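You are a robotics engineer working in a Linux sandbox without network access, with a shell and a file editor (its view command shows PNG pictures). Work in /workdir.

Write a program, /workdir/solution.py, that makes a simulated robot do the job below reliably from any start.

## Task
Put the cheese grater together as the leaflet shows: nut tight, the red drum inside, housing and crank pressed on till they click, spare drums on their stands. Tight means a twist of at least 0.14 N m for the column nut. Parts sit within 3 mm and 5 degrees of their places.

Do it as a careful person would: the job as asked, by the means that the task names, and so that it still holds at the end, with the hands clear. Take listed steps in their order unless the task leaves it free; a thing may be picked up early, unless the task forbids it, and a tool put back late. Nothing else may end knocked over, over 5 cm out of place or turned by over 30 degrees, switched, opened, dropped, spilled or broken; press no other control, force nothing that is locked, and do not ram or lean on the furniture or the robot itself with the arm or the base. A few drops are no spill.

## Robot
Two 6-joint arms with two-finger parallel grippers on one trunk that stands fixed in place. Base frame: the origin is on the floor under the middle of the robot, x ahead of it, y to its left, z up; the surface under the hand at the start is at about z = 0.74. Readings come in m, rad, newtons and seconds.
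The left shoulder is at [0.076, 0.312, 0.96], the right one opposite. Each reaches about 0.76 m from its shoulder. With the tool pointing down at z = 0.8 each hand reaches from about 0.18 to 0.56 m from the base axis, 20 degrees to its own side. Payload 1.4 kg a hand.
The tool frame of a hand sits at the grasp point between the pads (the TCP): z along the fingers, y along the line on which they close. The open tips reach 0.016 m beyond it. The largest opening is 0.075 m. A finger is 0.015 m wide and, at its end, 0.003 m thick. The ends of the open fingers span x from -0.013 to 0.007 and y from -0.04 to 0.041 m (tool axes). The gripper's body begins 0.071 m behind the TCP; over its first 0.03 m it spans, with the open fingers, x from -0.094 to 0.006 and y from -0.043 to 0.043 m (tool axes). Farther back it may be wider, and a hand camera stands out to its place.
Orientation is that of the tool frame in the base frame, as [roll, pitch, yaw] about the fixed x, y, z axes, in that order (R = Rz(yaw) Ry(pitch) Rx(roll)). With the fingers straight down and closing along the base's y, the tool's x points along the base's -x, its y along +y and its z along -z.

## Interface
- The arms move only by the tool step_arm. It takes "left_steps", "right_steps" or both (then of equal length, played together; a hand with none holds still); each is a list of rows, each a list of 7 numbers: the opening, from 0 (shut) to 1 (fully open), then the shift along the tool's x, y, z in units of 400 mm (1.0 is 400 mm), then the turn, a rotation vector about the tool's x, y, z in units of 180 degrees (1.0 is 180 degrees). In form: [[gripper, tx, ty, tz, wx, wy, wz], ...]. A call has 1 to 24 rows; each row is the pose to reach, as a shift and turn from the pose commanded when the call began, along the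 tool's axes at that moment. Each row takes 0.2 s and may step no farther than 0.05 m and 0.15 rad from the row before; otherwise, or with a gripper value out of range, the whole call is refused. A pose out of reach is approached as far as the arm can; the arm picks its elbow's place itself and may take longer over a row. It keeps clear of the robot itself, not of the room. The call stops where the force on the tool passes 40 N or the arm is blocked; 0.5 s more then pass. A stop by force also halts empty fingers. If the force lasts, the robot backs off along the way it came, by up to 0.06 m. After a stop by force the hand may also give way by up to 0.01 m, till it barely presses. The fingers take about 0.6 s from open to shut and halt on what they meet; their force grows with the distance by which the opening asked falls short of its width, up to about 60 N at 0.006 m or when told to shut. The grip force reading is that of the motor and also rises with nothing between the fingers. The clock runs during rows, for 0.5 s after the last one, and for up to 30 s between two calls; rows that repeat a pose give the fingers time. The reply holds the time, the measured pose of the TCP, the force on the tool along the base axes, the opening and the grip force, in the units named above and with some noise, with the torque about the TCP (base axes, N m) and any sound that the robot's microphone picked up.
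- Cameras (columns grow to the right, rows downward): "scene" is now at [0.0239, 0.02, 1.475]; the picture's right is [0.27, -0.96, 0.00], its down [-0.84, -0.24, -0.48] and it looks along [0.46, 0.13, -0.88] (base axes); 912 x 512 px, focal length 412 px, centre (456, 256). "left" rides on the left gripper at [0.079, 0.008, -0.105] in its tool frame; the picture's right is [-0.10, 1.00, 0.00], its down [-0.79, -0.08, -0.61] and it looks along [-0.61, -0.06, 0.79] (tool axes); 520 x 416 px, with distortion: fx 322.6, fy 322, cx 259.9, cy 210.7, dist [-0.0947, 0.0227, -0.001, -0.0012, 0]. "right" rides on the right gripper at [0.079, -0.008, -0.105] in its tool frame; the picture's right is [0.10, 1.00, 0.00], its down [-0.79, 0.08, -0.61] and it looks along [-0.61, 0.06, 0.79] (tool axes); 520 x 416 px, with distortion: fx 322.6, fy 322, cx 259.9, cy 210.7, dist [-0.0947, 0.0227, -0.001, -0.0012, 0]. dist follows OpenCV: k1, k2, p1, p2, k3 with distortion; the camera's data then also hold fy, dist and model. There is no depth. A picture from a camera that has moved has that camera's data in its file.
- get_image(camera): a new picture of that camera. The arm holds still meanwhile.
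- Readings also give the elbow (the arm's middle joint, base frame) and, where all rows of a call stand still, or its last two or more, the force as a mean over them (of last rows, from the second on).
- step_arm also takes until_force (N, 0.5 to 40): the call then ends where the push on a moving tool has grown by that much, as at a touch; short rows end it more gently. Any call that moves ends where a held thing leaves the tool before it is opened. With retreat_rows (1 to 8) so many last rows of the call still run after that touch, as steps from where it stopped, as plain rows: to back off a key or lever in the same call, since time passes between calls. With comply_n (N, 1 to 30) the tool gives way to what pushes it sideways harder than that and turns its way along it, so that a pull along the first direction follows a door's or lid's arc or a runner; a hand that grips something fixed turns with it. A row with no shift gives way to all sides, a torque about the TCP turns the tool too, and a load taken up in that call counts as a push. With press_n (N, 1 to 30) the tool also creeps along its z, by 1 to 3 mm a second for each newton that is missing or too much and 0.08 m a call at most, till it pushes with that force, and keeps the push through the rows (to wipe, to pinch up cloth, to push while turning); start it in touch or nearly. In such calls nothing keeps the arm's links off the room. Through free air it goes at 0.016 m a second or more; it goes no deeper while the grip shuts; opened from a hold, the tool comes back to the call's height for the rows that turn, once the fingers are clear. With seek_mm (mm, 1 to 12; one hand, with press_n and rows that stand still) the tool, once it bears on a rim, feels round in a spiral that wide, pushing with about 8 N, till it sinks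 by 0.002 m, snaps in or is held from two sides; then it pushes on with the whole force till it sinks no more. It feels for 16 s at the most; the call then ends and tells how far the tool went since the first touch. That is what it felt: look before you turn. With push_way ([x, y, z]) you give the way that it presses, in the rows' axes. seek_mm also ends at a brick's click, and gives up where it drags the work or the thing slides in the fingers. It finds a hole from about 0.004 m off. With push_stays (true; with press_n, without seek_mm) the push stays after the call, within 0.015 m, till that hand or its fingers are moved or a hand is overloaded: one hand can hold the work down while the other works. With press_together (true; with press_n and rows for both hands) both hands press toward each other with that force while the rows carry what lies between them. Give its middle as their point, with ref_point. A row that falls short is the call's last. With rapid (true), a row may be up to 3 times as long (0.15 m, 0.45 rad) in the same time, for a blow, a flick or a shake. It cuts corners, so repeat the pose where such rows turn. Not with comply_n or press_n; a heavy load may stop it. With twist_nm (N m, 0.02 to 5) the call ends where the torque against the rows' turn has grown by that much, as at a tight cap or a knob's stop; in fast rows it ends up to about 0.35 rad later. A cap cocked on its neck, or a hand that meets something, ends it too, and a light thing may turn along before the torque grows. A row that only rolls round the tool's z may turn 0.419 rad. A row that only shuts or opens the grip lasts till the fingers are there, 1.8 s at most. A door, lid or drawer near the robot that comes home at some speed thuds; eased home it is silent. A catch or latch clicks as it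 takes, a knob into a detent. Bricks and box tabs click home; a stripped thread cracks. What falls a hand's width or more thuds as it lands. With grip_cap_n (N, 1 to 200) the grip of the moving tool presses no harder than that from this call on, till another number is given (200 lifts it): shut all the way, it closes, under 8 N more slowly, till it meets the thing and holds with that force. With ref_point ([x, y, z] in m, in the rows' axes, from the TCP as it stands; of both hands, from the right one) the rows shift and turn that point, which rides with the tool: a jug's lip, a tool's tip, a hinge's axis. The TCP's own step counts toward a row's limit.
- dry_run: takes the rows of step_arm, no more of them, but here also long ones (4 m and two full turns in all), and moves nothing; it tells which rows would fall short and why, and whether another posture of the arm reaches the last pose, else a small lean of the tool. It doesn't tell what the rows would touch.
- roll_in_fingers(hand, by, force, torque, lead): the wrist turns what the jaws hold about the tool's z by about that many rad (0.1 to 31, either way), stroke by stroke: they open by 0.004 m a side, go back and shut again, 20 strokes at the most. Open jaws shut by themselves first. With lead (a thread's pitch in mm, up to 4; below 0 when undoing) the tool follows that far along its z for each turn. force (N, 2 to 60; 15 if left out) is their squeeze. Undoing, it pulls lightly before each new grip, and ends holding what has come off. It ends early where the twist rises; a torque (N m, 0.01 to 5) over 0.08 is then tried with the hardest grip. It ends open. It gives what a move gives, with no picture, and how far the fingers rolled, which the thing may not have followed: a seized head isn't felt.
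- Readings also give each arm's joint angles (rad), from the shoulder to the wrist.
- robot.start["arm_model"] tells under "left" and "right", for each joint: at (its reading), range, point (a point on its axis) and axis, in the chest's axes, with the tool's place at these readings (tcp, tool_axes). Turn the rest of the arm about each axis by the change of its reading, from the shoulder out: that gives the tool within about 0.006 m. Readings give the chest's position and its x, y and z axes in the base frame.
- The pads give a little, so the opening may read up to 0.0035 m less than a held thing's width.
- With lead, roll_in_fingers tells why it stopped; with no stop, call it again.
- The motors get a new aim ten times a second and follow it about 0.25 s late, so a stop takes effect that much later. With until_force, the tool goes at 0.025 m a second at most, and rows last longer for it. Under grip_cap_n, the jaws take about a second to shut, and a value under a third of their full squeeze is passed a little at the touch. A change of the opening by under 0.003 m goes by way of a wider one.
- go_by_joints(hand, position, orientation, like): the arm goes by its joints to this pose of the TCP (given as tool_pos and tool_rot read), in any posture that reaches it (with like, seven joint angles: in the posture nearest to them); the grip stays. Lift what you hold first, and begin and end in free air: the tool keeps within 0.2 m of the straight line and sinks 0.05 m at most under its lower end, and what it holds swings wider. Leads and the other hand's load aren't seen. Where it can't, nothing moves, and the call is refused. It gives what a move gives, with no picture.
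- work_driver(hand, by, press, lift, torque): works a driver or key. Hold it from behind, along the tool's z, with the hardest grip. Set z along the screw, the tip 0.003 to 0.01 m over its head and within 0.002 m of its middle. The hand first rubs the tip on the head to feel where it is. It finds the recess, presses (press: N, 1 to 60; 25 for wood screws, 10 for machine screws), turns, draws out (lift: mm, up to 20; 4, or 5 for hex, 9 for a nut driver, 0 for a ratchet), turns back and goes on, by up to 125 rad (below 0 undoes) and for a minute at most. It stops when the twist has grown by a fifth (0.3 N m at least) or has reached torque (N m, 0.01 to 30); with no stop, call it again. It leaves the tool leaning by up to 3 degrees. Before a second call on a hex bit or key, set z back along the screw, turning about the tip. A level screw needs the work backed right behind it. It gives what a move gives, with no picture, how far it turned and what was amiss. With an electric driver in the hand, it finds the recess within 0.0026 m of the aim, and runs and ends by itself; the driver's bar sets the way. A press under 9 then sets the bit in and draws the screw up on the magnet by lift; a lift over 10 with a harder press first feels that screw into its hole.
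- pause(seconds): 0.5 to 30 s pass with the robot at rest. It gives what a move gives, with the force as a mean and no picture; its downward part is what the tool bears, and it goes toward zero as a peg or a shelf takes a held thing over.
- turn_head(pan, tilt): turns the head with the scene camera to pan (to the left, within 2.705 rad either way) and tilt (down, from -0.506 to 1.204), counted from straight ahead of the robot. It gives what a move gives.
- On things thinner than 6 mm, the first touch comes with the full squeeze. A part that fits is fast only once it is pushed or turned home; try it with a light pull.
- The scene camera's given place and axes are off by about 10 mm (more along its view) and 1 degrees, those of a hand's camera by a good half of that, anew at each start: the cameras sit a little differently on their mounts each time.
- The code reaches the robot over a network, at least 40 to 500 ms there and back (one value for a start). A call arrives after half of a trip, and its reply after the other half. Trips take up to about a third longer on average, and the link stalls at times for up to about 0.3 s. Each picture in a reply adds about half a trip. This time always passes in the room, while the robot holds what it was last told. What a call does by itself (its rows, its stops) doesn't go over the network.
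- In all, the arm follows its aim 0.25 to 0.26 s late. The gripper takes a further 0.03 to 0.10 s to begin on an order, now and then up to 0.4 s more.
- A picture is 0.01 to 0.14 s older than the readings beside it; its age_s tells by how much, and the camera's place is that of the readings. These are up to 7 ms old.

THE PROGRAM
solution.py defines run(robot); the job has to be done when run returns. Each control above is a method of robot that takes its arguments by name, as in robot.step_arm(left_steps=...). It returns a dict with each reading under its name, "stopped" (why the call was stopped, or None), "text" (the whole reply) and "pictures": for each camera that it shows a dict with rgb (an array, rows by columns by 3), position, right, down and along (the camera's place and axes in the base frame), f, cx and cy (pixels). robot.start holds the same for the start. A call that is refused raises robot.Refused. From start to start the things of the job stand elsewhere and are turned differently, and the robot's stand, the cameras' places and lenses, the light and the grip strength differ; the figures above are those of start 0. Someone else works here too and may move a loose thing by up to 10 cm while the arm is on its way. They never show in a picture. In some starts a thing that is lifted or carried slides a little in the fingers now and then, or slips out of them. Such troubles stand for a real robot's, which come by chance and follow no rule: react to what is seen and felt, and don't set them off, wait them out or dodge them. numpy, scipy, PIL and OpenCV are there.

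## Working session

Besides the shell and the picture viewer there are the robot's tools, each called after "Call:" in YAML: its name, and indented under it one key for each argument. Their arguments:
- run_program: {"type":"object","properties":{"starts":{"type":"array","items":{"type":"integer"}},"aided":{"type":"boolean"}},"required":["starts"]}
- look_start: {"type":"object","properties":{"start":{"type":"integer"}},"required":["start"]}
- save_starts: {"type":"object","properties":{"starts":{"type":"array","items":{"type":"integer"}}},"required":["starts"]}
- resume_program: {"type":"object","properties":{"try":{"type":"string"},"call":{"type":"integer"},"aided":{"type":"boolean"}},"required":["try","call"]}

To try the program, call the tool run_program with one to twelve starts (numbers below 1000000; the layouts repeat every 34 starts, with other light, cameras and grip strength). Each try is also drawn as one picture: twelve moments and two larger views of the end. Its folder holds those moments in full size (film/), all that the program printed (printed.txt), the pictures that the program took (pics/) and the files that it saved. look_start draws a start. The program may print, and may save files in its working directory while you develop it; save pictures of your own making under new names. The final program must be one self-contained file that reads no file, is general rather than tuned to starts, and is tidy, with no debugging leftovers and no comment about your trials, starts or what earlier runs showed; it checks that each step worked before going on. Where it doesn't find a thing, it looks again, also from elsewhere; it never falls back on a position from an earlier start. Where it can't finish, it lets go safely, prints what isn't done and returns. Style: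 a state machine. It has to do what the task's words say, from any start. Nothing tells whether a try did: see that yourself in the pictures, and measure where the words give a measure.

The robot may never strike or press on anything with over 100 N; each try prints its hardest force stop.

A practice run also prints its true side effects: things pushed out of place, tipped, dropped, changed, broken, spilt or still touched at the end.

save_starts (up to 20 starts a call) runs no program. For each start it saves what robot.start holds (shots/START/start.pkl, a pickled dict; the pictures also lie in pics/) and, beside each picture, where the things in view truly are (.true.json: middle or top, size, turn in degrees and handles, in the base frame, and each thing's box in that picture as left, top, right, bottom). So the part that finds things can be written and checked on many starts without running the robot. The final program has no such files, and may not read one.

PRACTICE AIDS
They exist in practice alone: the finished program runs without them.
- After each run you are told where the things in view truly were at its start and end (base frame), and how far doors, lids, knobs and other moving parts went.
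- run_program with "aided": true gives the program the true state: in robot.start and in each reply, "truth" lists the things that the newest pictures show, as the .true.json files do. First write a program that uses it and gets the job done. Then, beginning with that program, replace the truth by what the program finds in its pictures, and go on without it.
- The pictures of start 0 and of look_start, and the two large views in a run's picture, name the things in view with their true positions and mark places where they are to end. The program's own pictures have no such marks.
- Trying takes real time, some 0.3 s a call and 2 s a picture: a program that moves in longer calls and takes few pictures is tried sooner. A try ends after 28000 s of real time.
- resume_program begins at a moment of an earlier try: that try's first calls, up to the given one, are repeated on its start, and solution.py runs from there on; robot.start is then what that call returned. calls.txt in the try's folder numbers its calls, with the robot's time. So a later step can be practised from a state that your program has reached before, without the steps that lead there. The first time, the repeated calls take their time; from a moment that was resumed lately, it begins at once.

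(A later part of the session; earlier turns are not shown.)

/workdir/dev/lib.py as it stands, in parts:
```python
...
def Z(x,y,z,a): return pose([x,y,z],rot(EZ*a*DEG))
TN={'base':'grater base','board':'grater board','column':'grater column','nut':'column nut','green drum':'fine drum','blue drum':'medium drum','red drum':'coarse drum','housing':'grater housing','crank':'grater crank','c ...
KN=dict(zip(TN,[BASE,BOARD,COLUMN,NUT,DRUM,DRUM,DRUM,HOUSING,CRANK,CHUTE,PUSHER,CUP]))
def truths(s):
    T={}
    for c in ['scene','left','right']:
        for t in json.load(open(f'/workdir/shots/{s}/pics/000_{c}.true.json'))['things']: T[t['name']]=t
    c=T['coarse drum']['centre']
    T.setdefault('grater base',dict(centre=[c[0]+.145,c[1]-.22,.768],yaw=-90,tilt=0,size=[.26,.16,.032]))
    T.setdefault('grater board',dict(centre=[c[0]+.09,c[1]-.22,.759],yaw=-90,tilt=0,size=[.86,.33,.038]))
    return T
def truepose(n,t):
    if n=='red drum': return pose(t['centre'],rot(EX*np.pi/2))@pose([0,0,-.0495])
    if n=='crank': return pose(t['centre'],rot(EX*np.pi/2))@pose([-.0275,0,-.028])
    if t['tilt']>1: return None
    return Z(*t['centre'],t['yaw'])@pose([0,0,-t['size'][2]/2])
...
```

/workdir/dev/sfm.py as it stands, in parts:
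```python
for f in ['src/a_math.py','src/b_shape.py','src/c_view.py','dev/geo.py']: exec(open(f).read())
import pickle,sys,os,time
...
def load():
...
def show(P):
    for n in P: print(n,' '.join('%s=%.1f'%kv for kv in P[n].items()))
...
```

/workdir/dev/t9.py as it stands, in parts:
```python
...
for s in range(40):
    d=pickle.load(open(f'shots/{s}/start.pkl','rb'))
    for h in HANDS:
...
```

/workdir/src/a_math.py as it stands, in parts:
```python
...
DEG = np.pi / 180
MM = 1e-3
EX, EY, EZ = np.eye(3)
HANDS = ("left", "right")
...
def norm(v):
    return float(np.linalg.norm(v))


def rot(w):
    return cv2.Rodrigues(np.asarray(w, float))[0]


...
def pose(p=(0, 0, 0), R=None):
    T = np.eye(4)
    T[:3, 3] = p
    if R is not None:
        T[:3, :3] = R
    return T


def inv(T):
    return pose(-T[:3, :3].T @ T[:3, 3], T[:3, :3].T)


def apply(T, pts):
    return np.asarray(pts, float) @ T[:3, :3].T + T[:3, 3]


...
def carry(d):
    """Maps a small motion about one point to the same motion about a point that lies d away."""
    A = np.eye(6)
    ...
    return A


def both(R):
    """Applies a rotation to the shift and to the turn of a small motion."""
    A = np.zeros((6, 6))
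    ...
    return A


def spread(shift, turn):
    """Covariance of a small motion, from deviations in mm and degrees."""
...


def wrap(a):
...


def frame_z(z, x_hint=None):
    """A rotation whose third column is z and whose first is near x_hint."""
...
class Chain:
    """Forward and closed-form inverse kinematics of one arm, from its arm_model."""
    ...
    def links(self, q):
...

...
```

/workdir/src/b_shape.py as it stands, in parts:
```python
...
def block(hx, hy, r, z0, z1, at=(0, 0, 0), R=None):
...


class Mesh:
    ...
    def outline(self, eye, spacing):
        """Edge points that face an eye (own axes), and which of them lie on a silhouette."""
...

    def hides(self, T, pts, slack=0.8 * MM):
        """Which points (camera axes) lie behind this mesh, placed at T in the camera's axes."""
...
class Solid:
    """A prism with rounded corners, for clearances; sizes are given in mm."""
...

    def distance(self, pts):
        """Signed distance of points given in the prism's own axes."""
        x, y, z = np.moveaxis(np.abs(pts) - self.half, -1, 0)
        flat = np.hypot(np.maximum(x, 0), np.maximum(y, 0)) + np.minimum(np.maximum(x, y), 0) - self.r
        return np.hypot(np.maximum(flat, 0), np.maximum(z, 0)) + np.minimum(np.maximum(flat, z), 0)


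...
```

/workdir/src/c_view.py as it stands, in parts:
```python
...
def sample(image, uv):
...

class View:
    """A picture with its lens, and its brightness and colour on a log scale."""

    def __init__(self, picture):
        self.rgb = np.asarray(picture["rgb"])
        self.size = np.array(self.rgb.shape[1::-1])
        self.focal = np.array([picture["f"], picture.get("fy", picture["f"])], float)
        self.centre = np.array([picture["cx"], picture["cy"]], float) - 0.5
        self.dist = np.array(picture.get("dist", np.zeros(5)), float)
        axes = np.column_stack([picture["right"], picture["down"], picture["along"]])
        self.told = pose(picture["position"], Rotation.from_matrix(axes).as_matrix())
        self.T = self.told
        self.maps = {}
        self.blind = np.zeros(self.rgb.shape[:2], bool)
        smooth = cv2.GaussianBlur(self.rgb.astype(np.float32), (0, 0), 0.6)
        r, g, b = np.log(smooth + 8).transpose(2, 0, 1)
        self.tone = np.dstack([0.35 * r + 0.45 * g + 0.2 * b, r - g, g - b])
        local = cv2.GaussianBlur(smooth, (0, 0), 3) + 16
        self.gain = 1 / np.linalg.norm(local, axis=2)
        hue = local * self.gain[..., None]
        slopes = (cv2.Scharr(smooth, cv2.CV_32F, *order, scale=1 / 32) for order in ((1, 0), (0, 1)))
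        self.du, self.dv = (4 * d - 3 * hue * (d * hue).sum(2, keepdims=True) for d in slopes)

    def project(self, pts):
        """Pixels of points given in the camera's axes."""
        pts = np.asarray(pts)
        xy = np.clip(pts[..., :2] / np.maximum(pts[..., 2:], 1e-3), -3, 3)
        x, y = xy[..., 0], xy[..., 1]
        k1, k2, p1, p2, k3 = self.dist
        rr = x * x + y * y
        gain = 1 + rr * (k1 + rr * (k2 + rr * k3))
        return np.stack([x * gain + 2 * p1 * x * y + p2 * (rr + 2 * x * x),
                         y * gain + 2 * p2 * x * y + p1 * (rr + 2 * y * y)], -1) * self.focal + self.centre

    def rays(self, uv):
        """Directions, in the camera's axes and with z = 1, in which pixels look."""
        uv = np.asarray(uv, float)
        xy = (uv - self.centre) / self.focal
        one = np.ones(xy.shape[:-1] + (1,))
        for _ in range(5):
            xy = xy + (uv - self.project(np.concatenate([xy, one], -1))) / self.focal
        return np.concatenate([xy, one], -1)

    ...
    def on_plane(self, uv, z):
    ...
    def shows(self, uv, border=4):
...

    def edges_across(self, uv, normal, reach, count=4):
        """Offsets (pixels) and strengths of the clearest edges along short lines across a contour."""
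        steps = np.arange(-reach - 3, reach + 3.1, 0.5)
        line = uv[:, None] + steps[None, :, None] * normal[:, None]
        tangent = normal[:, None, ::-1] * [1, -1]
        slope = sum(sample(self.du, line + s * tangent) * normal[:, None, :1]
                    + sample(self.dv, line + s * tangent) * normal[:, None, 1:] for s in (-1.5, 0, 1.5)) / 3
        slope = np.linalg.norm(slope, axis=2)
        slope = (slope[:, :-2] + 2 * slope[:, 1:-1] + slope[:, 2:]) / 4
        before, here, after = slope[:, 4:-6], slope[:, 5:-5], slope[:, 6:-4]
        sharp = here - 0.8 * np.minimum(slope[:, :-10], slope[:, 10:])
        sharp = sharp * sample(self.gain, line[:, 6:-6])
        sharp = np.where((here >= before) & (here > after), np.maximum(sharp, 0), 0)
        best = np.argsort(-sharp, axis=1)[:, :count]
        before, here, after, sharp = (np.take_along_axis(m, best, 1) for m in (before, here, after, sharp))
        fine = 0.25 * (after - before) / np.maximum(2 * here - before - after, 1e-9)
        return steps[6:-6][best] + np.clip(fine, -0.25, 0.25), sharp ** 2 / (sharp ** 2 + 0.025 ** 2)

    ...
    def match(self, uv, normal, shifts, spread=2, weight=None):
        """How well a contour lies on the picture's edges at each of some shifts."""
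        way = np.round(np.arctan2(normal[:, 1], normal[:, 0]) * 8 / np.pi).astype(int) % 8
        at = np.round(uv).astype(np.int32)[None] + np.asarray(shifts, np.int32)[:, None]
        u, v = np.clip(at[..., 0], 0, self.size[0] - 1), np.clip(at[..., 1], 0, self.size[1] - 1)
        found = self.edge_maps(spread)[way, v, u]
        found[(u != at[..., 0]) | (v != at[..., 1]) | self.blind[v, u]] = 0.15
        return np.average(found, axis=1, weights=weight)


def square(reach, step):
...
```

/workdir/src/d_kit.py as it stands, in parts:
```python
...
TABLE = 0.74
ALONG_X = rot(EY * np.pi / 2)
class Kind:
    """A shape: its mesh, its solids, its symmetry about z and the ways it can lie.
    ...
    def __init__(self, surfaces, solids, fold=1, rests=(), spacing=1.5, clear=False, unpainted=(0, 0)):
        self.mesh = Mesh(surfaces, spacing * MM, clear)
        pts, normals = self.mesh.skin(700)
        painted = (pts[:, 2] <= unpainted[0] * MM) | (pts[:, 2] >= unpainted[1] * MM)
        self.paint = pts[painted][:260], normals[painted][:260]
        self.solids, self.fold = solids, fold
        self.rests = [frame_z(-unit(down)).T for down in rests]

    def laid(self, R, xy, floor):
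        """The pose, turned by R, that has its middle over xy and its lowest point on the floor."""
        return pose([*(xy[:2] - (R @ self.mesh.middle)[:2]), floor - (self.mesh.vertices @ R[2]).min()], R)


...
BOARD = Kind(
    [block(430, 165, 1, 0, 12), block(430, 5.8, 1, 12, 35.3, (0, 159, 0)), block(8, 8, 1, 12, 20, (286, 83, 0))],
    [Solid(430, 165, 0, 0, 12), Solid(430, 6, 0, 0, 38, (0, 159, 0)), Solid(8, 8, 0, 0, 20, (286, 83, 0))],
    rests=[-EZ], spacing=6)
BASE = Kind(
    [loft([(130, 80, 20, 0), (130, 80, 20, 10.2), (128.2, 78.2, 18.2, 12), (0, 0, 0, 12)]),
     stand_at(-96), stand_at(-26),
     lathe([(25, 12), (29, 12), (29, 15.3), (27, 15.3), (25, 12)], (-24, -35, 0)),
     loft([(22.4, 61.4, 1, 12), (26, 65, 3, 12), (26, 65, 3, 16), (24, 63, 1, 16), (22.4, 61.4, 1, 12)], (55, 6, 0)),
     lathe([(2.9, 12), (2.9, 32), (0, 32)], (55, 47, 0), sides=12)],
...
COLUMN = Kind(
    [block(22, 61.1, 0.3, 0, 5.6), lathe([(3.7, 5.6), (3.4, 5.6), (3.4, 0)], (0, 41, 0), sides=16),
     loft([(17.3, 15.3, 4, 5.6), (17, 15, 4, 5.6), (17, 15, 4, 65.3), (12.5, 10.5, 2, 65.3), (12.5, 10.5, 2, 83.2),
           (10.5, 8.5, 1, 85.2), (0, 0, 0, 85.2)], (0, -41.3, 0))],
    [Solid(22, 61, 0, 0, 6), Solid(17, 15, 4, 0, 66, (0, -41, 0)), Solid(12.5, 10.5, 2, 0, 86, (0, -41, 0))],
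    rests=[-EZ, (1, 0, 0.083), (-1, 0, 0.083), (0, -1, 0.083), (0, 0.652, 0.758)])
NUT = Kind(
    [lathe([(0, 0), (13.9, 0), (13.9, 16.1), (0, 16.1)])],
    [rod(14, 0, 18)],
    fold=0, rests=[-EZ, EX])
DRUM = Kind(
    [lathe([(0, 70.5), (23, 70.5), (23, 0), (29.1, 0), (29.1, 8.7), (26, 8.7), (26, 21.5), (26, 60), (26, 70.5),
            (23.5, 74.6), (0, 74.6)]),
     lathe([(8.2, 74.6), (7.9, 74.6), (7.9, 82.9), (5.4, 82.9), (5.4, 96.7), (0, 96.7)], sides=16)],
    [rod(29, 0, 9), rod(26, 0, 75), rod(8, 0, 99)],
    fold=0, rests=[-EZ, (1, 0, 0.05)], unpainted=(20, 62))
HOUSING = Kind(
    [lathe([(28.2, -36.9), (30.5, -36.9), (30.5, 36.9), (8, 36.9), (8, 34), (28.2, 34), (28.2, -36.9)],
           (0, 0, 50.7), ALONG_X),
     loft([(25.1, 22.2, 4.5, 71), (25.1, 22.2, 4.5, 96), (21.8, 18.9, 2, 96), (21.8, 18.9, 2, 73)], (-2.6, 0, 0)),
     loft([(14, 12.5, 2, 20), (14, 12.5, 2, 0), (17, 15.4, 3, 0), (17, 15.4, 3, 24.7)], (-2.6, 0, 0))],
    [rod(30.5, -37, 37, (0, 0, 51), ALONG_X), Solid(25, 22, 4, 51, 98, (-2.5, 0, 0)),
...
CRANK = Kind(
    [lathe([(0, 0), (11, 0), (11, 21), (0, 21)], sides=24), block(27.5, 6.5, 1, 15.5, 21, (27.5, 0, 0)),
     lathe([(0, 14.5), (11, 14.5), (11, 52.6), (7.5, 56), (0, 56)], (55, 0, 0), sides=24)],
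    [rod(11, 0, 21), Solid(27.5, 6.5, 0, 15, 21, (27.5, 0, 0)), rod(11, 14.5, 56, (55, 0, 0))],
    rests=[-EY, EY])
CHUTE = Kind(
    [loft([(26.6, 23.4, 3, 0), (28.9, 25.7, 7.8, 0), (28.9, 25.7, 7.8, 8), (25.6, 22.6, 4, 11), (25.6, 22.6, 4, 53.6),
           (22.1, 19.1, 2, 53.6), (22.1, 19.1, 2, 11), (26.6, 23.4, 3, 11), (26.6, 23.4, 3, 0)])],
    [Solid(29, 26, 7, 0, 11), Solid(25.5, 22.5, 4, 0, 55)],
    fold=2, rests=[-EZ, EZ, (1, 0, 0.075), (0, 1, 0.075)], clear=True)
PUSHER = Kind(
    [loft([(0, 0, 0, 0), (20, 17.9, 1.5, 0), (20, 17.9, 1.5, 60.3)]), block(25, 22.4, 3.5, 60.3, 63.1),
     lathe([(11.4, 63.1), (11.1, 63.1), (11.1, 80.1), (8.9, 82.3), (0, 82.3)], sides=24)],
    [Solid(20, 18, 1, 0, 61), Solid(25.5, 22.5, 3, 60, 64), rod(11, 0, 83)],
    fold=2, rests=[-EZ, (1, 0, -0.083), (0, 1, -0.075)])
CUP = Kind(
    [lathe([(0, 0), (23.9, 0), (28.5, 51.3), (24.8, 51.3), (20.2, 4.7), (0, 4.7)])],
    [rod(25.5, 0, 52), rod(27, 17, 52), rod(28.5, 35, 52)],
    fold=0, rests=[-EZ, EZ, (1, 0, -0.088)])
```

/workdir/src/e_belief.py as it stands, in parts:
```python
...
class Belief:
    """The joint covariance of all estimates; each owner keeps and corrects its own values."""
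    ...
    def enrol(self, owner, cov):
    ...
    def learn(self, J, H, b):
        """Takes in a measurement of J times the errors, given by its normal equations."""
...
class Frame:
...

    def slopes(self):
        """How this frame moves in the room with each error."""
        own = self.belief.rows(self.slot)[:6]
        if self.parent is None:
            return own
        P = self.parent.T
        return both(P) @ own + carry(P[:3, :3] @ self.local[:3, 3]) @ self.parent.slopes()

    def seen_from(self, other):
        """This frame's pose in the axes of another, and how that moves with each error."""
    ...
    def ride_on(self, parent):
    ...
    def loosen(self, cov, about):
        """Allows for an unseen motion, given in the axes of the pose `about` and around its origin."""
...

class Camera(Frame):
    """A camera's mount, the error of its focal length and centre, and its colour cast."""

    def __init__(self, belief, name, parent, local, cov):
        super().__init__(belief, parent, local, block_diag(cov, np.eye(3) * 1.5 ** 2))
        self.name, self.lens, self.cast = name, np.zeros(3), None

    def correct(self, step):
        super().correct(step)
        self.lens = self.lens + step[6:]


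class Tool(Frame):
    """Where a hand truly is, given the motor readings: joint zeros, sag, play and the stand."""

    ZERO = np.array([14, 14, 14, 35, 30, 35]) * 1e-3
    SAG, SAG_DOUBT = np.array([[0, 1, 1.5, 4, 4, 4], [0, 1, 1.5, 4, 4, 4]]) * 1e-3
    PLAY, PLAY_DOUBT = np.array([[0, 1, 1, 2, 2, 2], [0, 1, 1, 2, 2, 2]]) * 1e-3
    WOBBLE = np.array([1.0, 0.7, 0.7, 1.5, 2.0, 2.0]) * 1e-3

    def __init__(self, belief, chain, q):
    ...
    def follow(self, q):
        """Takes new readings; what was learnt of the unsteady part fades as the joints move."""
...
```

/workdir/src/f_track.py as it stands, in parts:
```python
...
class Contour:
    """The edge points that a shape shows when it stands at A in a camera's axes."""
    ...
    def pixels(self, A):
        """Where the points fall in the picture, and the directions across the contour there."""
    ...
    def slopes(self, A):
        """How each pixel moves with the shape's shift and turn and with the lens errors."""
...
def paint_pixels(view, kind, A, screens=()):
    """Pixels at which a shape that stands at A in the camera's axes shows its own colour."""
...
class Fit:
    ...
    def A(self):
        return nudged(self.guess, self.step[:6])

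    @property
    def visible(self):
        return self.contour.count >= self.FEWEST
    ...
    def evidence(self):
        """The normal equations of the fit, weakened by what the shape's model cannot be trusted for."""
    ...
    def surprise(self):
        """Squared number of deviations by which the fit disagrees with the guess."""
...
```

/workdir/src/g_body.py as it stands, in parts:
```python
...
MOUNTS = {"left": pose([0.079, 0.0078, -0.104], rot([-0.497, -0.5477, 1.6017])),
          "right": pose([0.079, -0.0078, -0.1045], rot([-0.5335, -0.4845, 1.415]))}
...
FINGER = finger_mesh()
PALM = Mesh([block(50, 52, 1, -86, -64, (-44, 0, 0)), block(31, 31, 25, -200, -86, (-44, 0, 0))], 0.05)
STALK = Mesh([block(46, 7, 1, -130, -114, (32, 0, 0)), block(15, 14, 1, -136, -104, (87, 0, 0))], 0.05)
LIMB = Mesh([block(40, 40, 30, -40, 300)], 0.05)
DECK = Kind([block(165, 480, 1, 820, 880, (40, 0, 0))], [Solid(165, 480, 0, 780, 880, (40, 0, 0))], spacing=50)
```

```bash
cd /workdir; python3 - <<'EOF'
s=open('src/g_body.py').read()
s=s.replace("DECK = Kind([block(165, 480, 1, 820, 880, (40, 0, 0))], [Solid(165, 480, 0, 780, 880, (40, 0, 0))], spacing=50)",
"DECK = Kind([block(120, 420, 1, 820, 880, (55, 0, 0))], [Solid(110, 405, 0, 740, 882, (55, 0, 0))], spacing=50)")
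open('src/g_body.py','w').write(s)
s=open('src/d_kit.py').read()
s+='''LEAN = rot(-EX * 30 * DEG)
LEAFLET = Kind([block(210, 1, 0.5, 0, 305, R=LEAN)], [Solid(220, 50, 0, 0, 315, (0, 45, -26), LEAN)],
               rests=[-EZ], spacing=6)

# A colour is log(red / green) and log(green / blue) beside the board's, and their deviations.
PALE, DARK = "pale", "dark"
PURPLE, GREEN, BLUE = (0.17, -0.78, 0.18, 0.35), (-0.62, 0.3, 0.25, 0.35), (-0.58, -0.85, 0.3, 0.4)
RED, ORANGE, YELLOW = (0.98, 0.1, 0.35, 0.28), (0.5, 0.65, 0.15, 0.35), (0.12, 1.3, 0.12, 0.55)

# Each part's shape, its colour, and its seat in the base's axes (x to the right, y away).
KIT = {
    "column": (COLUMN, PALE, (55, 6, 12), None),
    "nut": (NUT, PURPLE, (55, 47, 18), None),
    "green drum": (DRUM, GREEN, (-96, 44.3, 12), None),
    "blue drum": (DRUM, BLUE, (-26, 44.3, 12), None),
    "housing": (HOUSING, PALE, (57.6, -35.2, 78), None),
    "red drum": (DRUM, RED, (11.3, -35.2, 129), ALONG_X),
    "crank": (CRANK, DARK, (95.5, -35.2, 129), ALONG_X),
    "chute": (CHUTE, PALE, (55, -35.2, 167), None),
    "pusher": (PUSHER, ORANGE, (55, -35.2, 161), None),
    "cup": (CUP, YELLOW, (-24, -35, 12), None),
}
'''
open('src/d_kit.py','w').write(s)
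s=open('src/c_view.py').read()
a=s.index('    def __init__(self, picture):'); b=s.index("        smooth = cv2.GaussianBlur(self.rgb")
s=s[:a]+'''    def __init__(self, rgb, focal, centre, dist, camera):
        self.rgb, self.dist, self.camera = rgb, dist, camera
        self.focal, self.centre = focal, centre
        self.size = np.array(rgb.shape[1::-1])
        self.maps, self.smaller = {}, {1: self}
'''+s[b:]
s=s.replace('''    def project(self, pts):''','''    @classmethod
    def of(cls, picture, camera, rows=None):
        focal = np.array([picture["f"], picture.get("fy", picture["f"])]) + camera.lens[0]
        centre = np.array([picture["cx"], picture["cy"]]) - 0.5 + camera.lens[1:]
        return cls(np.asarray(picture["rgb"])[:rows], focal, centre, picture.get("dist", [0] * 5), camera)

    def shrunk(self, n):
        if n not in self.smaller:
            w, h = self.size // n
            rgb = cv2.resize(self.rgb[:h * n, :w * n], (int(w), int(h)), interpolation=cv2.INTER_AREA)
            self.smaller[n] = View(rgb, self.focal / n, (self.centre + 0.5) / n - 0.5, self.dist, self.camera)
        return self.smaller[n]

    @property
    def T(self):
        return self.camera.T

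    def project(self, pts):''')
s=s.replace(" | self.blind[v, u]] = 0.15","] = 0.15")
s=s.replace('''    def edges_across(self''','''    def likeness(self, colour, extent):
        """How much each pixel looks like a colour; a pale thing is up to `extent` pixels wide."""
        light, red, green = (self.tone - self.camera.cast).astype(np.float32).transpose(2, 0, 1)
        if colour not in (PALE, DARK):
            return np.exp(-0.5 * (((red - colour[0]) / colour[2]) ** 2 + ((green - colour[1]) / colour[3]) ** 2))
        if colour == DARK:
            return np.clip((-0.45 - light) / 0.4, 0, 1) * np.clip((0.14 - np.abs(red + 0.07) / 2) / 0.05, 0, 1)
        red = cv2.GaussianBlur(red, (0, 0), 0.8)
        wood = cv2.morphologyEx(np.minimum(red, 0.22), cv2.MORPH_CLOSE, np.ones((int(extent) | 1,) * 2, np.uint8))
        plain = np.clip((0.36 + red) / 0.08, 0, 1) * np.clip((0.4 - np.abs(green - 1.8 * red)) / 0.15, 0, 1)
        return np.clip((np.maximum(wood, 0) - red - 0.4 * np.maximum(red, 0) - 0.015) / 0.05, 0, 1) * plain

    def edges_across(self''')
open('src/c_view.py','w').write(s)
EOF
cat > src/h_world.py <<'EOF'


# ----------------------------------------------------------------------------
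# The room as the cameras show it
# ----------------------------------------------------------------------------

class Thing(Frame):
    """A part or a fixture. It is known once found, and seated once it has been fitted."""

    def __init__(self, belief, name, kind, colour=PALE, seat=(0, 0, 0), turn=None):
        super().__init__(belief, None, np.eye(4), spread(0, 0))
        self.name, self.kind, self.colour = name, kind, colour
        self.seat = pose(np.array(seat) * MM, turn)
        self.known = self.seated = False

    @property
    def middle(self):
        return apply(self.T, self.kind.mesh.middle)


class World:
    """Finds things in pictures and keeps their poses, and the arms' errors, up to date."""

    HAND_ROWS = 336

    def __init__(self, start):
        self.belief = Belief()
        self.arms = [Arm(self.belief, hand, start) for hand in HANDS]
        self.head = Camera(self.belief, "scene", None, np.eye(4), spread(0, 0))
        self.base, self.board = Thing(self.belief, "base", BASE), Thing(self.belief, "board", BOARD)
        self.leaflet = Thing(self.belief, "leaflet", LEAFLET)
        self.parts = {name: Thing(self.belief, name, *entry) for name, entry in KIT.items()}

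    @property
    def things(self):
        return [t for t in (self.base, self.board, self.leaflet, *self.parts.values()) if t.known]

    def aim_head(self, picture):
        axes = np.column_stack([picture["right"], picture["down"], picture["along"]])
        self.head.local = pose(picture["position"], Rotation.from_matrix(axes).as_matrix())
        self.head.loosen(spread(np.array([7, 7, 14]), 0.8), self.head.T)

    def view(self, camera, picture):
        return View.of(picture, camera, None if camera is self.head else self.HAND_ROWS)

    def screens(self, camera, thing=None):
        """The meshes that may hide a thing from a camera, in that camera's axes."""
        meshes = [(t.kind.mesh, t.T) for t in self.things if t is not thing and t is not self.leaflet]
        meshes += [pair for arm in self.arms for pair in arm.meshes(arm.camera is camera)]
        back = inv(camera.T)
        return [(mesh, back @ T) for mesh, T in meshes + [(DECK.mesh, np.eye(4))]]

    def floor(self, p):
        """Height of what lies under a point, and how far the point is from the nearest step in it."""
        steps = [t.kind.solids[0].beside(apply(inv(t.T), p)) for t in (self.board, self.base) if t.known]
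        if len(steps) < 2:
            return TABLE + 12 * MM, 1.0
        return TABLE + 12 * MM * sum(d < 0 for d in steps), min(np.abs(steps))

    def fit(self, view, thing):
        A, J = thing.seen_from(view.camera)
        J = np.vstack([J, self.belief.rows(view.camera.slot)[6:]])
        return Fit(view, thing.kind, A, self.belief.doubt(J), self.screens(view.camera, thing)), J

    def painted(self, view, thing, fit):
        """How much of a fitted shape has the thing's colour."""
        if view.camera.cast is None or thing.colour == PALE:
            return 1.0
        uv = paint_pixels(view, thing.kind, fit.A, fit.screens)
        return float(sample(view.likeness(thing.colour, 0), uv).mean()) if len(uv) > 5 else 1.0

    def track(self, view, thing):
        """Learns from a thing where it is expected. True: seen; False: not there; None: out of sight."""
        fit, J = self.fit(view, thing)
        if not fit.visible or (fit.contour.share < 0.3 and fit.contour.count < 120):
            return None
        if fit.quality < thing.kind.clarity or fit.surprise() > 40 or self.painted(view, thing, fit) < 0.15:
            return False
        before = view.camera.lens
        self.belief.learn(J, *fit.evidence())
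        view.focal = view.focal + (view.camera.lens - before)[0]
        view.centre = view.centre + (view.camera.lens - before)[1:]
        return True

    def balance(self, view):
        """Takes the board's wood as this camera's reference for colours."""
        grid = np.stack(np.meshgrid(np.linspace(-0.41, 0.41, 50), np.linspace(-0.15, 0.14, 20), 0.012), -1)
        pts = apply(inv(view.T) @ self.board.T, grid.reshape(-1, 3))
        pts = pts[view.shows(view.project(pts)) & (pts[:, 2] > 0)]
        for mesh, T in self.screens(view.camera, self.board):
            pts = pts[~mesh.hides(T, pts)]
        if len(pts) > 60:
            view.camera.cast = np.median(sample(view.tone, view.project(pts)), 0)

    def open_ground(self, view, thing, near=None, reach=0.0):
        """Mask of the pixels in which a thing that lies on the table could show."""
        w, h = view.size
        uv = np.stack(np.meshgrid(np.arange(1.5, w, 4), np.arange(1.5, h, 4)), -1)
        p = view.on_plane(uv, TABLE + 0.035)
        back = self.board.T[0, 3] + 0.21 if self.board.known else 0.8
        ok = (view.rays(uv) @ view.T[2, :3] < 0) & (p[..., 0] > 0.1) & (np.abs(p[..., 1]) < 0.85)
        ok &= p[..., 0] > back - 0.06 if thing is self.leaflet else p[..., 0] < back
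        if near is not None:
            ok &= np.linalg.norm(view.on_plane(uv, near[2]) - near, axis=2) < reach + 1.5 * thing.kind.mesh.radius
        mask = cv2.resize(ok.astype(np.uint8), (int(w), int(h)), interpolation=cv2.INTER_NEAREST)
        for mesh, T in self.screens(view.camera, thing):
            if mesh is not BOARD.mesh and (mesh is not BASE.mesh or thing.colour == PALE) and not mesh.clear:
                corners = apply(T, mesh.vertices)[mesh.triangles]
                for triangle in np.round(view.project(corners[corners[..., 2].min(1) > 0.01])).astype(np.int32):
                    cv2.fillConvexPoly(mask, triangle, 0)
        return mask

    def sightings(self, view, thing, near=None, reach=0.0):
        """Scored poses of a thing lying on the table, from patches of its colour and from its outline."""
        kind = thing.kind
        far = norm(near - view.T[:3, 3]) if near is not None else 1.2 * (view.T[2, 3] - TABLE)
        radius = kind.mesh.radius * view.focal[0] / far
        n = int(np.clip(round(radius / 28), 1, 4))
        view, radius = view.shrunk(n), radius / n
        like = view.likeness(thing.colour, 2 * radius) * self.open_ground(view, thing, near, reach)
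        patches = cv2.GaussianBlur(like, (0, 0), 0.35 * radius) - 0.5 * cv2.GaussianBlur(like, (0, 0), radius)
        screens, back, found, strongest = self.screens(view.camera, thing), inv(view.T), [], patches.max()
        shifts = square(int(0.75 * radius) + 2, 2)
        for _ in range(4):
            _, strength, _, peak = cv2.minMaxLoc(patches)
            if strength < max(0.04, 0.25 * strongest):
                break
            cv2.circle(patches, peak, int(0.9 * radius), 0, -1)
            floor = self.floor(view.on_plane(peak, TABLE + 0.03))[0]
            for R in kind.ways_to_lie():
                height = apply(kind.laid(R, EZ, floor), kind.mesh.middle)[2]
                A = back @ kind.laid(R, view.on_plane(peak, height), floor)
                contour, paint = Contour(view, kind, A, screens, 70), paint_pixels(view, kind, A, screens)[:60]
                if contour.count >= 8 and len(paint) >= 5:
                    score = view.match(*contour.pixels(A), shifts) + 0.5 * sample(like, paint + shifts[:, None]).mean(1)
                    place = view.on_plane(peak + shifts[score.argmax()], height)
                    found.append((score.max() * min(1, 0.6 + 0.6 * contour.share), kind.laid(R, place, floor)))
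        return sorted(found, key=lambda pair: -pair[0]), view, like

    def resting_doubt(self, thing, T):
        """How freely a thing may lie, about its middle: near a step it may be propped up."""
        if self.floor(apply(T, thing.kind.mesh.middle))[1] < thing.kind.mesh.radius and thing.name in KIT:
            return spread(np.array([7, 7, 6]), np.array([10, 10, 7]))
        slack = 2.0 if thing.name in KIT else 0.0
        return spread(np.array([6, 6, slack]), np.array([slack, slack, 6]))

    def find(self, view, thing, near=None, reach=0.0):
        """Searches a picture for a thing that lies on the table, anywhere or near a point."""
        found, small, like = self.sightings(view, thing, near, reach)
        screens, best = self.screens(view.camera, thing), (thing.kind.clarity + 0.2, None)
        for _, T in found[:8]:
            middle = apply(T, thing.kind.mesh.middle)
            to_camera = both(view.T).T @ carry(T[:3, 3] - middle)
            doubt = to_camera @ self.resting_doubt(thing, T) @ to_camera.T
            fit = Fit(view, thing.kind, inv(view.T) @ T, doubt, screens)
            paint = paint_pixels(small, thing.kind, fit.A, screens)
            if fit.visible and len(paint) >= 5 and fit.quality > thing.kind.clarity:
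                score = (fit.quality + 0.6 * sample(like, paint).mean()) * min(1, 0.6 + 0.6 * fit.contour.share)
                best = max(best, (score, view.T @ fit.A), key=lambda pair: pair[0])
        thing.score = best[0]
        if best[1] is None:
            return False
        thing.put(view.camera, inv(view.T) @ best[1], spread(0, 0))
        thing.ride_on(None)
        self.set_down(thing)
        thing.known = True
        self.track(view, thing)
        return True

    def set_down(self, thing):
        thing.loosen(self.resting_doubt(thing, thing.T), pose(thing.middle))

    def find_base(self, view):
        """Finds the base, which fixes the room's level, then the board under it and the leaflet."""
        rows = view.tone[view.size[1] // 4:3 * view.size[1] // 4].reshape(-1, 3)
        view.camera.cast = np.array([np.percentile(rows[:, 0], 85), 0.27, 0.49])
        if not self.find(view, self.base):
            return False
        level = frame_z(EZ, self.base.T[:3, 0])
        self.base.put(None, BASE.laid(level, self.base.middle, TABLE + 12 * MM), spread(30 * (EX + EY), 5 * EZ))
        self.board.put(self.base, pose([0, -0.055, -0.012]), spread(4 * (EX + EY), 0.3 * EZ))
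        self.base.known = self.board.known = bool(self.track(view, self.base) and self.track(view, self.board))
        if self.base.known:
            self.balance(view)
            self.find(view, self.leaflet)
        return self.base.known
EOF
cat >> src/g_body.py <<'EOF'


class Arm:
    """One arm: its readings, its commanded pose, its estimated true pose and its camera."""

    def __init__(self, belief, hand, start):
        self.hand = hand
        self.chain = Chain(start["arm_model"][hand], np.round(start["chest position"], 3))
        self.tool = Tool(belief, self.chain, np.array(start[hand + "_joint angles"])[Chain.USED])
        self.camera = Camera(belief, hand, self.tool, MOUNTS[hand], spread(4.5, 0.5))
        self.read(start)

    def read(self, reply):
        self.q = np.array(reply[self.hand + "_joint angles"])[Chain.USED]
        self.width = reply[self.hand + "_grip_width"]
        self.tool.follow(self.q)

    def meshes(self, fingers_only):
        T = self.tool.T
        meshes = [(FINGER, T @ np.diag([1, side, 1, 1]) @ pose(EY * self.width / 2)) for side in (1, -1)]
        if fingers_only:
            return meshes
        joints = [apply(self.tool.stand @ link, p) for link, p in zip(self.chain.links(self.q), self.chain.points)]
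        limbs = [(LIMB, pose(a, frame_z(b - a))) for a, b in zip(joints[1:3], joints[2:4])]
        return meshes + limbs + [(PALM, T), (STALK, T)]
EOF
python3 - <<'EOF'
s=open('/workdir/src/b_shape.py').read()
s=s.replace('''    def distance(self, pts):
        """Signed distance of points given in the prism's own axes."""
        x, y, z = np.moveaxis(np.abs(pts) - self.half, -1, 0)
        flat = np.hypot(np.maximum(x, 0), np.maximum(y, 0)) + np.minimum(np.maximum(x, y), 0) - self.r
''','''    def beside(self, pts):
        """Signed distance of points, given in the prism's own axes, from its outline in plan."""
        x, y = np.abs(pts[..., 0]) - self.half[0], np.abs(pts[..., 1]) - self.half[1]
        return np.sqrt(np.maximum(x, 0) ** 2 + np.maximum(y, 0) ** 2) + np.minimum(np.maximum(x, y), 0) - self.r

    def distance(self, pts):
        flat, z = self.beside(pts), np.abs(pts[..., 2]) - self.half[2]
''').replace("return np.hypot(np.maximum(flat, 0), np.maximum(z, 0)) +","return np.sqrt(np.maximum(flat, 0) ** 2 + np.maximum(z, 0) ** 2) +")
open('/workdir/src/b_shape.py','w').write(s)
s=open('/workdir/src/d_kit.py').read()
s=s.replace('''    def laid(self''','''    def ways_to_lie(self, step=20):
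        """Every rest, turned about the vertical in steps as far as that makes a difference."""
        for R in self.rests:
            sweep = {0: 1, 1: 360, 2: 180}[self.fold] if abs(R[2, 2]) > 0.99 else 360
            yield from (rot(EZ * yaw * DEG) @ R for yaw in range(0, sweep, step))

    def laid(self''')
open('/workdir/src/d_kit.py','w').write(s)
EOF
cat >> dev/lib.py <<'EOF'
def draw(W,v,sc=2,things=None,gamma=.75):
    im=cv2.resize(v.rgb[...,::-1],None,fx=sc,fy=sc,interpolation=cv2.INTER_CUBIC); im=(255*(im/255.)**gamma).astype(np.uint8)
    for t in things or W.things:
        A=inv(v.T)@t.T; c=Contour(v,t.kind,A,W.screens(v.camera,t))
        if c.count:
            for u in c.pixels(A)[0]: cv2.circle(im,tuple(np.round(((u+.5)*sc-.5)*16).astype(int)),12,(255,255,0),-1,cv2.LINE_AA,4)
    return im
def err(th,t):
    e=(th.middle-t['centre'])*1e3; tilt=np.arccos(np.clip(th.T[2,2],-1,1))/DEG-t['tilt']; f=th.kind.fold
    yaw=wrap((np.arctan2(th.T[1,0],th.T[0,0])-t['yaw']*DEG)*f)/f/DEG if f and t['tilt']<30 else 0
    return np.r_[e,tilt,yaw]
EOF
cat > dev/t11.py <<'EOF'
exec(open('dev/lib.py').read())
ims=[]
for s in (8,9,30):
    e=[e for e in pickle.load(open(f'runs/009_start{s}/log.pkl','rb')) if e[0]=='pic'][0]; d=pickle.load(open(f'shots/{s}/start.pkl','rb')); T=truths(s)
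    W=World(d); [a.read(e[5]) for a in W.arms]; W.aim_head(e[3]); v=W.view(W.head,e[3]); t0=time.time()
    print(s,W.find_base(v),err(W.base,T['grater base']),W.leaflet.known,W.leaflet.T[:3,3],time.time()-t0)
    for n,t in sorted(W.parts.items(),key=lambda a:a[1].colour==PALE):
        t0=time.time(); ok=W.find(v,t); print('  ',n,ok,'%.2f'%t.score,np.round(err(t,T[TN[n]])),'%.1f'%(time.time()-t0))
    ims.append(draw(W,v,1.8)[50:650,100:1400])
grid(ims,1)
EOF
python3 dev/t11.py
```

```text
Traceback (most recent call last):
  File "/workdir/dev/t11.py", line 5, in <module>
    W=World(d); [a.read(e[5]) for a in W.arms]; W.aim_head(e[3]); v=W.view(W.head,e[3]); t0=time.time()
                                                ~~~~~~~~~~^^^^^^
  File "/workdir/src/h_world.py", line 41, in aim_head
    self.head.loosen(spread(np.array([7, 7, 14]), 0.8), self.head.T)
    ~~~~~~~~~~~~~~~~^^^^^^^^^^^^^^^^^^^^^^^^^^^^^^^^^^^^^^^^^^^^^^^^
  File "/workdir/src/e_belief.py", line 83, in loosen
    self.belief.cov[self.slot, self.slot] += A @ cov @ A.T
ValueError: operands could not be broadcast together with shapes (9,9) (6,6) (9,9) 
```

```bash
cd /workdir; cat > dev/ed.py <<'EOF'
def sub(f,*pairs):
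    f=f if '/' in f else __import__('glob').glob(f'/workdir/src/{f}_*.py')[0]
    s=open(f).read()
    for a,b in zip(pairs[::2],pairs[1::2]):
        if isinstance(a,tuple):
            i=s.index(a[0]); j=s.index(a[1],i+1) if a[1] else len(s); s=s[:i]+b+s[j:]
        else:
            assert a in s,(f,a)
            s=s.replace(a,b)
    open(f,'w').write(s)
EOF
python3 - <<'EOF'
exec(open('dev/ed.py').read())
sub('e',('class Camera(Frame)','class Tool'),'''class Lens:
    """The errors, in pixels, of a camera's stated focal length and centre."""

    def __init__(self, belief):
        self.error = np.zeros(3)
        belief.enrol(self, np.eye(3))

    def correct(self, step):
        self.error = self.error + step


class Camera(Frame):
    """A camera's place on its mount, its lens, and the colour that the board has in its pictures."""

    def __init__(self, belief, name, parent, local, cov):
        super().__init__(belief, parent, local, cov)
        self.name, self.lens, self.cast = name, Lens(belief), None


''','step[:6])\n\n    def slopes(self):\n        """How','step)\n\n    def slopes(self):\n        """How','self.belief.rows(self.slot)[:6]','self.belief.rows(self.slot)')
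sub('c','camera.lens[0]','camera.lens.error[0]','camera.lens[1:]','camera.lens.error[1:]')
sub('h','self.belief.rows(view.camera.slot)[6:]','self.belief.rows(view.camera.lens.slot)',('        before = view.camera.lens','        return True'),'''        before = view.camera.lens.error
        self.belief.learn(J, *fit.evidence())
        change = view.camera.lens.error - before
        view.focal, view.centre = view.focal + change[0], view.centre + change[1:]
''')
sub('d','self.solids, self.fold = solids, fold','self.solids, self.fold = solids, fold\n        self.clarity = 0.34 if clear else 0.42')
EOF
python3 dev/t11.py
```

```text
8 False [ 236.69  -74.53   -0.      0.   -160.59] False [0. 0. 0.] 0.8295087814331055
   nut True 1.20 [-12. -17.  -2.   0.   0.] 0.3
   green drum True 0.93 [-10. -39.  -4.   4.   0.] 0.4
   blue drum True 0.92 [-18. -36.  -4.   2.   0.] 0.4
   red drum True 0.92 [ -3. -32. -10.   4.   0.] 0.4
   crank True 1.14 [ -48. 1089.    1.    2.    0.] 0.5
   pusher True 1.05 [-11. -36.  -2.   1.   3.] 0.7
   cup True 1.09 [-11. -42.  -1. 175.   0.] 0.4
   column True 1.18 [197.   2. -30. 138. -72.] 1.7
   housing True 1.29 [-14. -16.  -4.   2.  -0.] 2.0
   chute True 1.12 [-10. -15.  -1.   2.   3.] 0.8
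9 False [-602.  -12. -752.    0.   90.] False [0. 0. 0.] 0.7980051040649414
   nut True 1.38 [-5.  1. -1.  0.  0.] 0.2
   green drum True 1.09 [-15.   3.   9.   1.   0.] 0.5
   blue drum True 1.00 [-7.  9. -1.  1.  0.] 0.4
   red drum True 1.05 [-5.  8. -2.  2.  0.] 0.4
   crank True 1.04 [-177.  223.    0.    2.    0.] 0.5
   pusher True 1.21 [-6.  7.  1.  1. -3.] 0.7
   cup True 1.23 [-4.  7.  0.  2.  0.] 0.4
   column True 1.23 [281. -47. -32. 144.  59.] 1.7
   housing True 0.89 [139. 606. -16.  78.  44.] 2.2
   chute True 1.12 [-1. -5.  0.  1.  3.] 0.9
30 True [-18.64  -0.57  -0.     0.     0.24] True [0.63 0.03 0.74] 1.3335211277008057
   nut True 1.40 [-17.  -2.  -3.   1.   0.] 0.3
   green drum False 0.62 [-457. -314. -754.    0.    0.] 0.4
   blue drum True 0.98 [-19.  -2.   1.   4.   0.] 0.6
   red drum True 1.07 [-15.   3.  -6.   1.   0.] 0.5
   crank False 0.62 [-271.  116. -735.  -90.    0.] 0.4
   pusher True 1.15 [-20.   0.  -1.  -2.   0.] 0.7
   cup True 1.17 [-19.   3.  -0. 174.   0.] 0.4
   column True 1.29 [-17.  -1.  -1.   1.   0.] 2.7
   housing True 1.41 [-17.  -2.  -2.   1.  -0.] 3.3
   chute True 1.12 [-17.  -2.   1.  -0.   0.] 1.1
```

```bash
cd /workdir; cat > /tmp/k.py <<'EOF'
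exec(open('dev/lib.py').read())
C={8:[[254,334],[686,337],[728,484],[212,475]],9:[[171,362],[739,360]],30:[[243,343],[705,343],[748,495],[200,497]]}
ims=[]
for s in C:
    e=[e for e in pickle.load(open(f'runs/009_start{s}/log.pkl','rb')) if e[0]=='pic'][0]; d=pickle.load(open(f'shots/{s}/start.pkl','rb')); T=truths(s)
    W=World(d); [a.read(e[5]) for a in W.arms]; W.aim_head(e[3]); v=W.view(W.head,e[3])
    print(s,'told',(v.on_plane(C[s],.88)[:,:2]*1e3).round().ravel())
    for t in [W.base,W.board,*W.parts.values()]:
        P=truepose(t.name,T[TN[t.name]])
        if P is not None: t.put(None,P,spread(.3,.2)); t.known=True; W.track(v,t)
    print(s,'true',(v.on_plane(C[s],.88)[:,:2]*1e3).round().ravel(),v.T[:3,3]*1e3,e[3]['position'])
EOF
python3 /tmp/k.py
```

```text
8 told [ 159.  384.  153. -438.  -74. -426.  -62.  385.]
8 true [ 155.  420.  157. -423.  -74. -414.  -74.  417.] [  18.24    9.78 1487.98] [ 0.02 -0.    1.47]
9 told [ 147.  426.  149. -425.]
9 true [ 160.  417.  157. -416.] [  36.29    0.33 1460.69] [ 0.02 -0.    1.47]
30 told [ 162.  356.  163. -417.  -49. -409.  -52.  357.]
30 true [ 162.  375.  159. -419.  -58. -412.  -60.  379.] [  27.92    0.75 1492.06] [ 0.02 -0.    1.47]
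```

```bash
cd /workdir; python3 - <<'EOF'
exec(open('dev/ed.py').read())
sub('g','block(120, 420, 1, 820, 880, (55, 0, 0))], [Solid(110, 405, 0, 740, 882, (55, 0, 0))]','block(130, 440, 1, 820, 880, (45, 0, 0))], [Solid(116, 420, 0, 740, 882, (45, 0, 0))]')
sub('d','PALE, DARK = "pale", "dark"','PALE, DARK, GREY = "pale", "dark", (-0.21, -0.39, 0.09, 0.13)')
sub('h','"base", BASE)','"base", BASE, GREY)','for _ in range(4):\n            _, str','for _ in range(5):\n            _, str','- 0.5 * cv2.GaussianBlur(like, (0, 0), radius)','- cv2.GaussianBlur(like, (0, 0), 0.9 * radius)',
'''        back = self.board.T[0, 3] + 0.21 if self.board.known else 0.8
        ok = (view.rays(uv) @ view.T[2, :3] < 0) & (p[..., 0] > 0.1)''','''        front, back = self.board.T[0, 3] + np.array([-0.24, 0.21]) if self.board.known else (0.1, 0.8)
        ok = (view.rays(uv) @ view.T[2, :3] < 0) & (p[..., 0] > front)''')
sub('c',('        if colour == DARK:','        plain ='),'''        box = np.ones((int(extent) | 1,) * 2, np.uint8)
        if colour == DARK:
            ground = np.minimum(cv2.morphologyEx(light, cv2.MORPH_CLOSE, box), 0) if extent else 0
            return np.clip((ground - light - 0.4) / 0.4, 0, 1) * np.clip((0.25 - np.abs(red + 0.1)) / 0.1, 0, 1)
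        red = cv2.GaussianBlur(red, (0, 0), 0.8)
        wood = cv2.morphologyEx(np.minimum(red, 0.22), cv2.MORPH_CLOSE, box)
''')
EOF
python3 dev/t11.py
```

```text
8 True [ -6.65 -17.16  -0.     0.    -0.54] True [ 0.61 -0.22  0.74] 1.300584316253662
   nut True 1.31 [ -9. -18.  -2.   0.   0.] 0.3
   green drum True 1.03 [ -2. -16.  -2.   1.   0.] 0.5
   blue drum True 1.01 [ -4. -17.  -1.   0.   0.] 0.3
   red drum True 0.99 [ -2. -14.  -3.   1.   0.] 0.6
   crank True 1.37 [ -9. -16.  -0.  -1.   0.] 0.7
   pusher True 1.06 [ -2. -16.   1.   0.   0.] 0.6
   cup True 1.21 [  2. -14.  -5.   0.   0.] 0.4
   column True 1.15 [328. 985. -45. 137. 149.] 1.9
   housing True 1.31 [ -6. -24.  -5.   2.  -1.] 2.8
   chute True 1.14 [ -7. -29. -12.   1.   2.] 1.2
9 True [-19.13   3.27  -0.     0.     0.43] True [0.74 0.08 0.74] 1.0759656429290771
   nut True 1.36 [-17.   3.  -2.   0.   0.] 0.4
   green drum True 1.11 [-20.   6.  -1.   0.   0.] 0.6
   blue drum True 0.99 [-18.   5.  -3.   5.   0.] 0.5
   red drum True 1.07 [-16.   6.  -4.   2.   0.] 0.6
   crank True 1.32 [-17.   1.   0.   1.   0.] 0.7
   pusher True 1.20 [-18.   5.  -0.   1.  -3.] 0.9
   cup True 1.22 [-18.   4.  -1.   1.   0.] 0.4
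   column True 1.42 [-15.  -0.  -0.   1.   1.] 2.6
   housing True 1.40 [-15.   2.  -2.   1.  -0.] 3.2
   chute True 1.06 [-15.   2.   1.  26. -28.] 1.5
30 True [-18.62  -0.72  -0.     0.     0.24] True [0.63 0.03 0.74] 1.7108044624328613
   nut True 1.40 [-17.  -2.  -3.   1.   0.] 0.3
   green drum True 0.95 [-21.  -2.  -1.   3.   0.] 0.7
   blue drum True 0.98 [-19.  -2.   1.   4.   0.] 0.6
   red drum True 1.07 [-15.   3.  -6.   1.   0.] 0.8
   crank True 1.32 [-19.  -1.   1.   1.   0.] 0.7
   pusher True 1.16 [-20.   0.  -1.  -2.   0.] 0.9
   cup True 1.17 [-19.   2.  -0. 174.   0.] 0.6
   column True 1.20 [-246.  503.  -27.  127.  129.] 2.5
   housing True 1.03 [-170.  -87.  -22.    9. -167.] 3.2
   chute True 1.00 [-66. 824.   1.  52.  85.] 1.5
```

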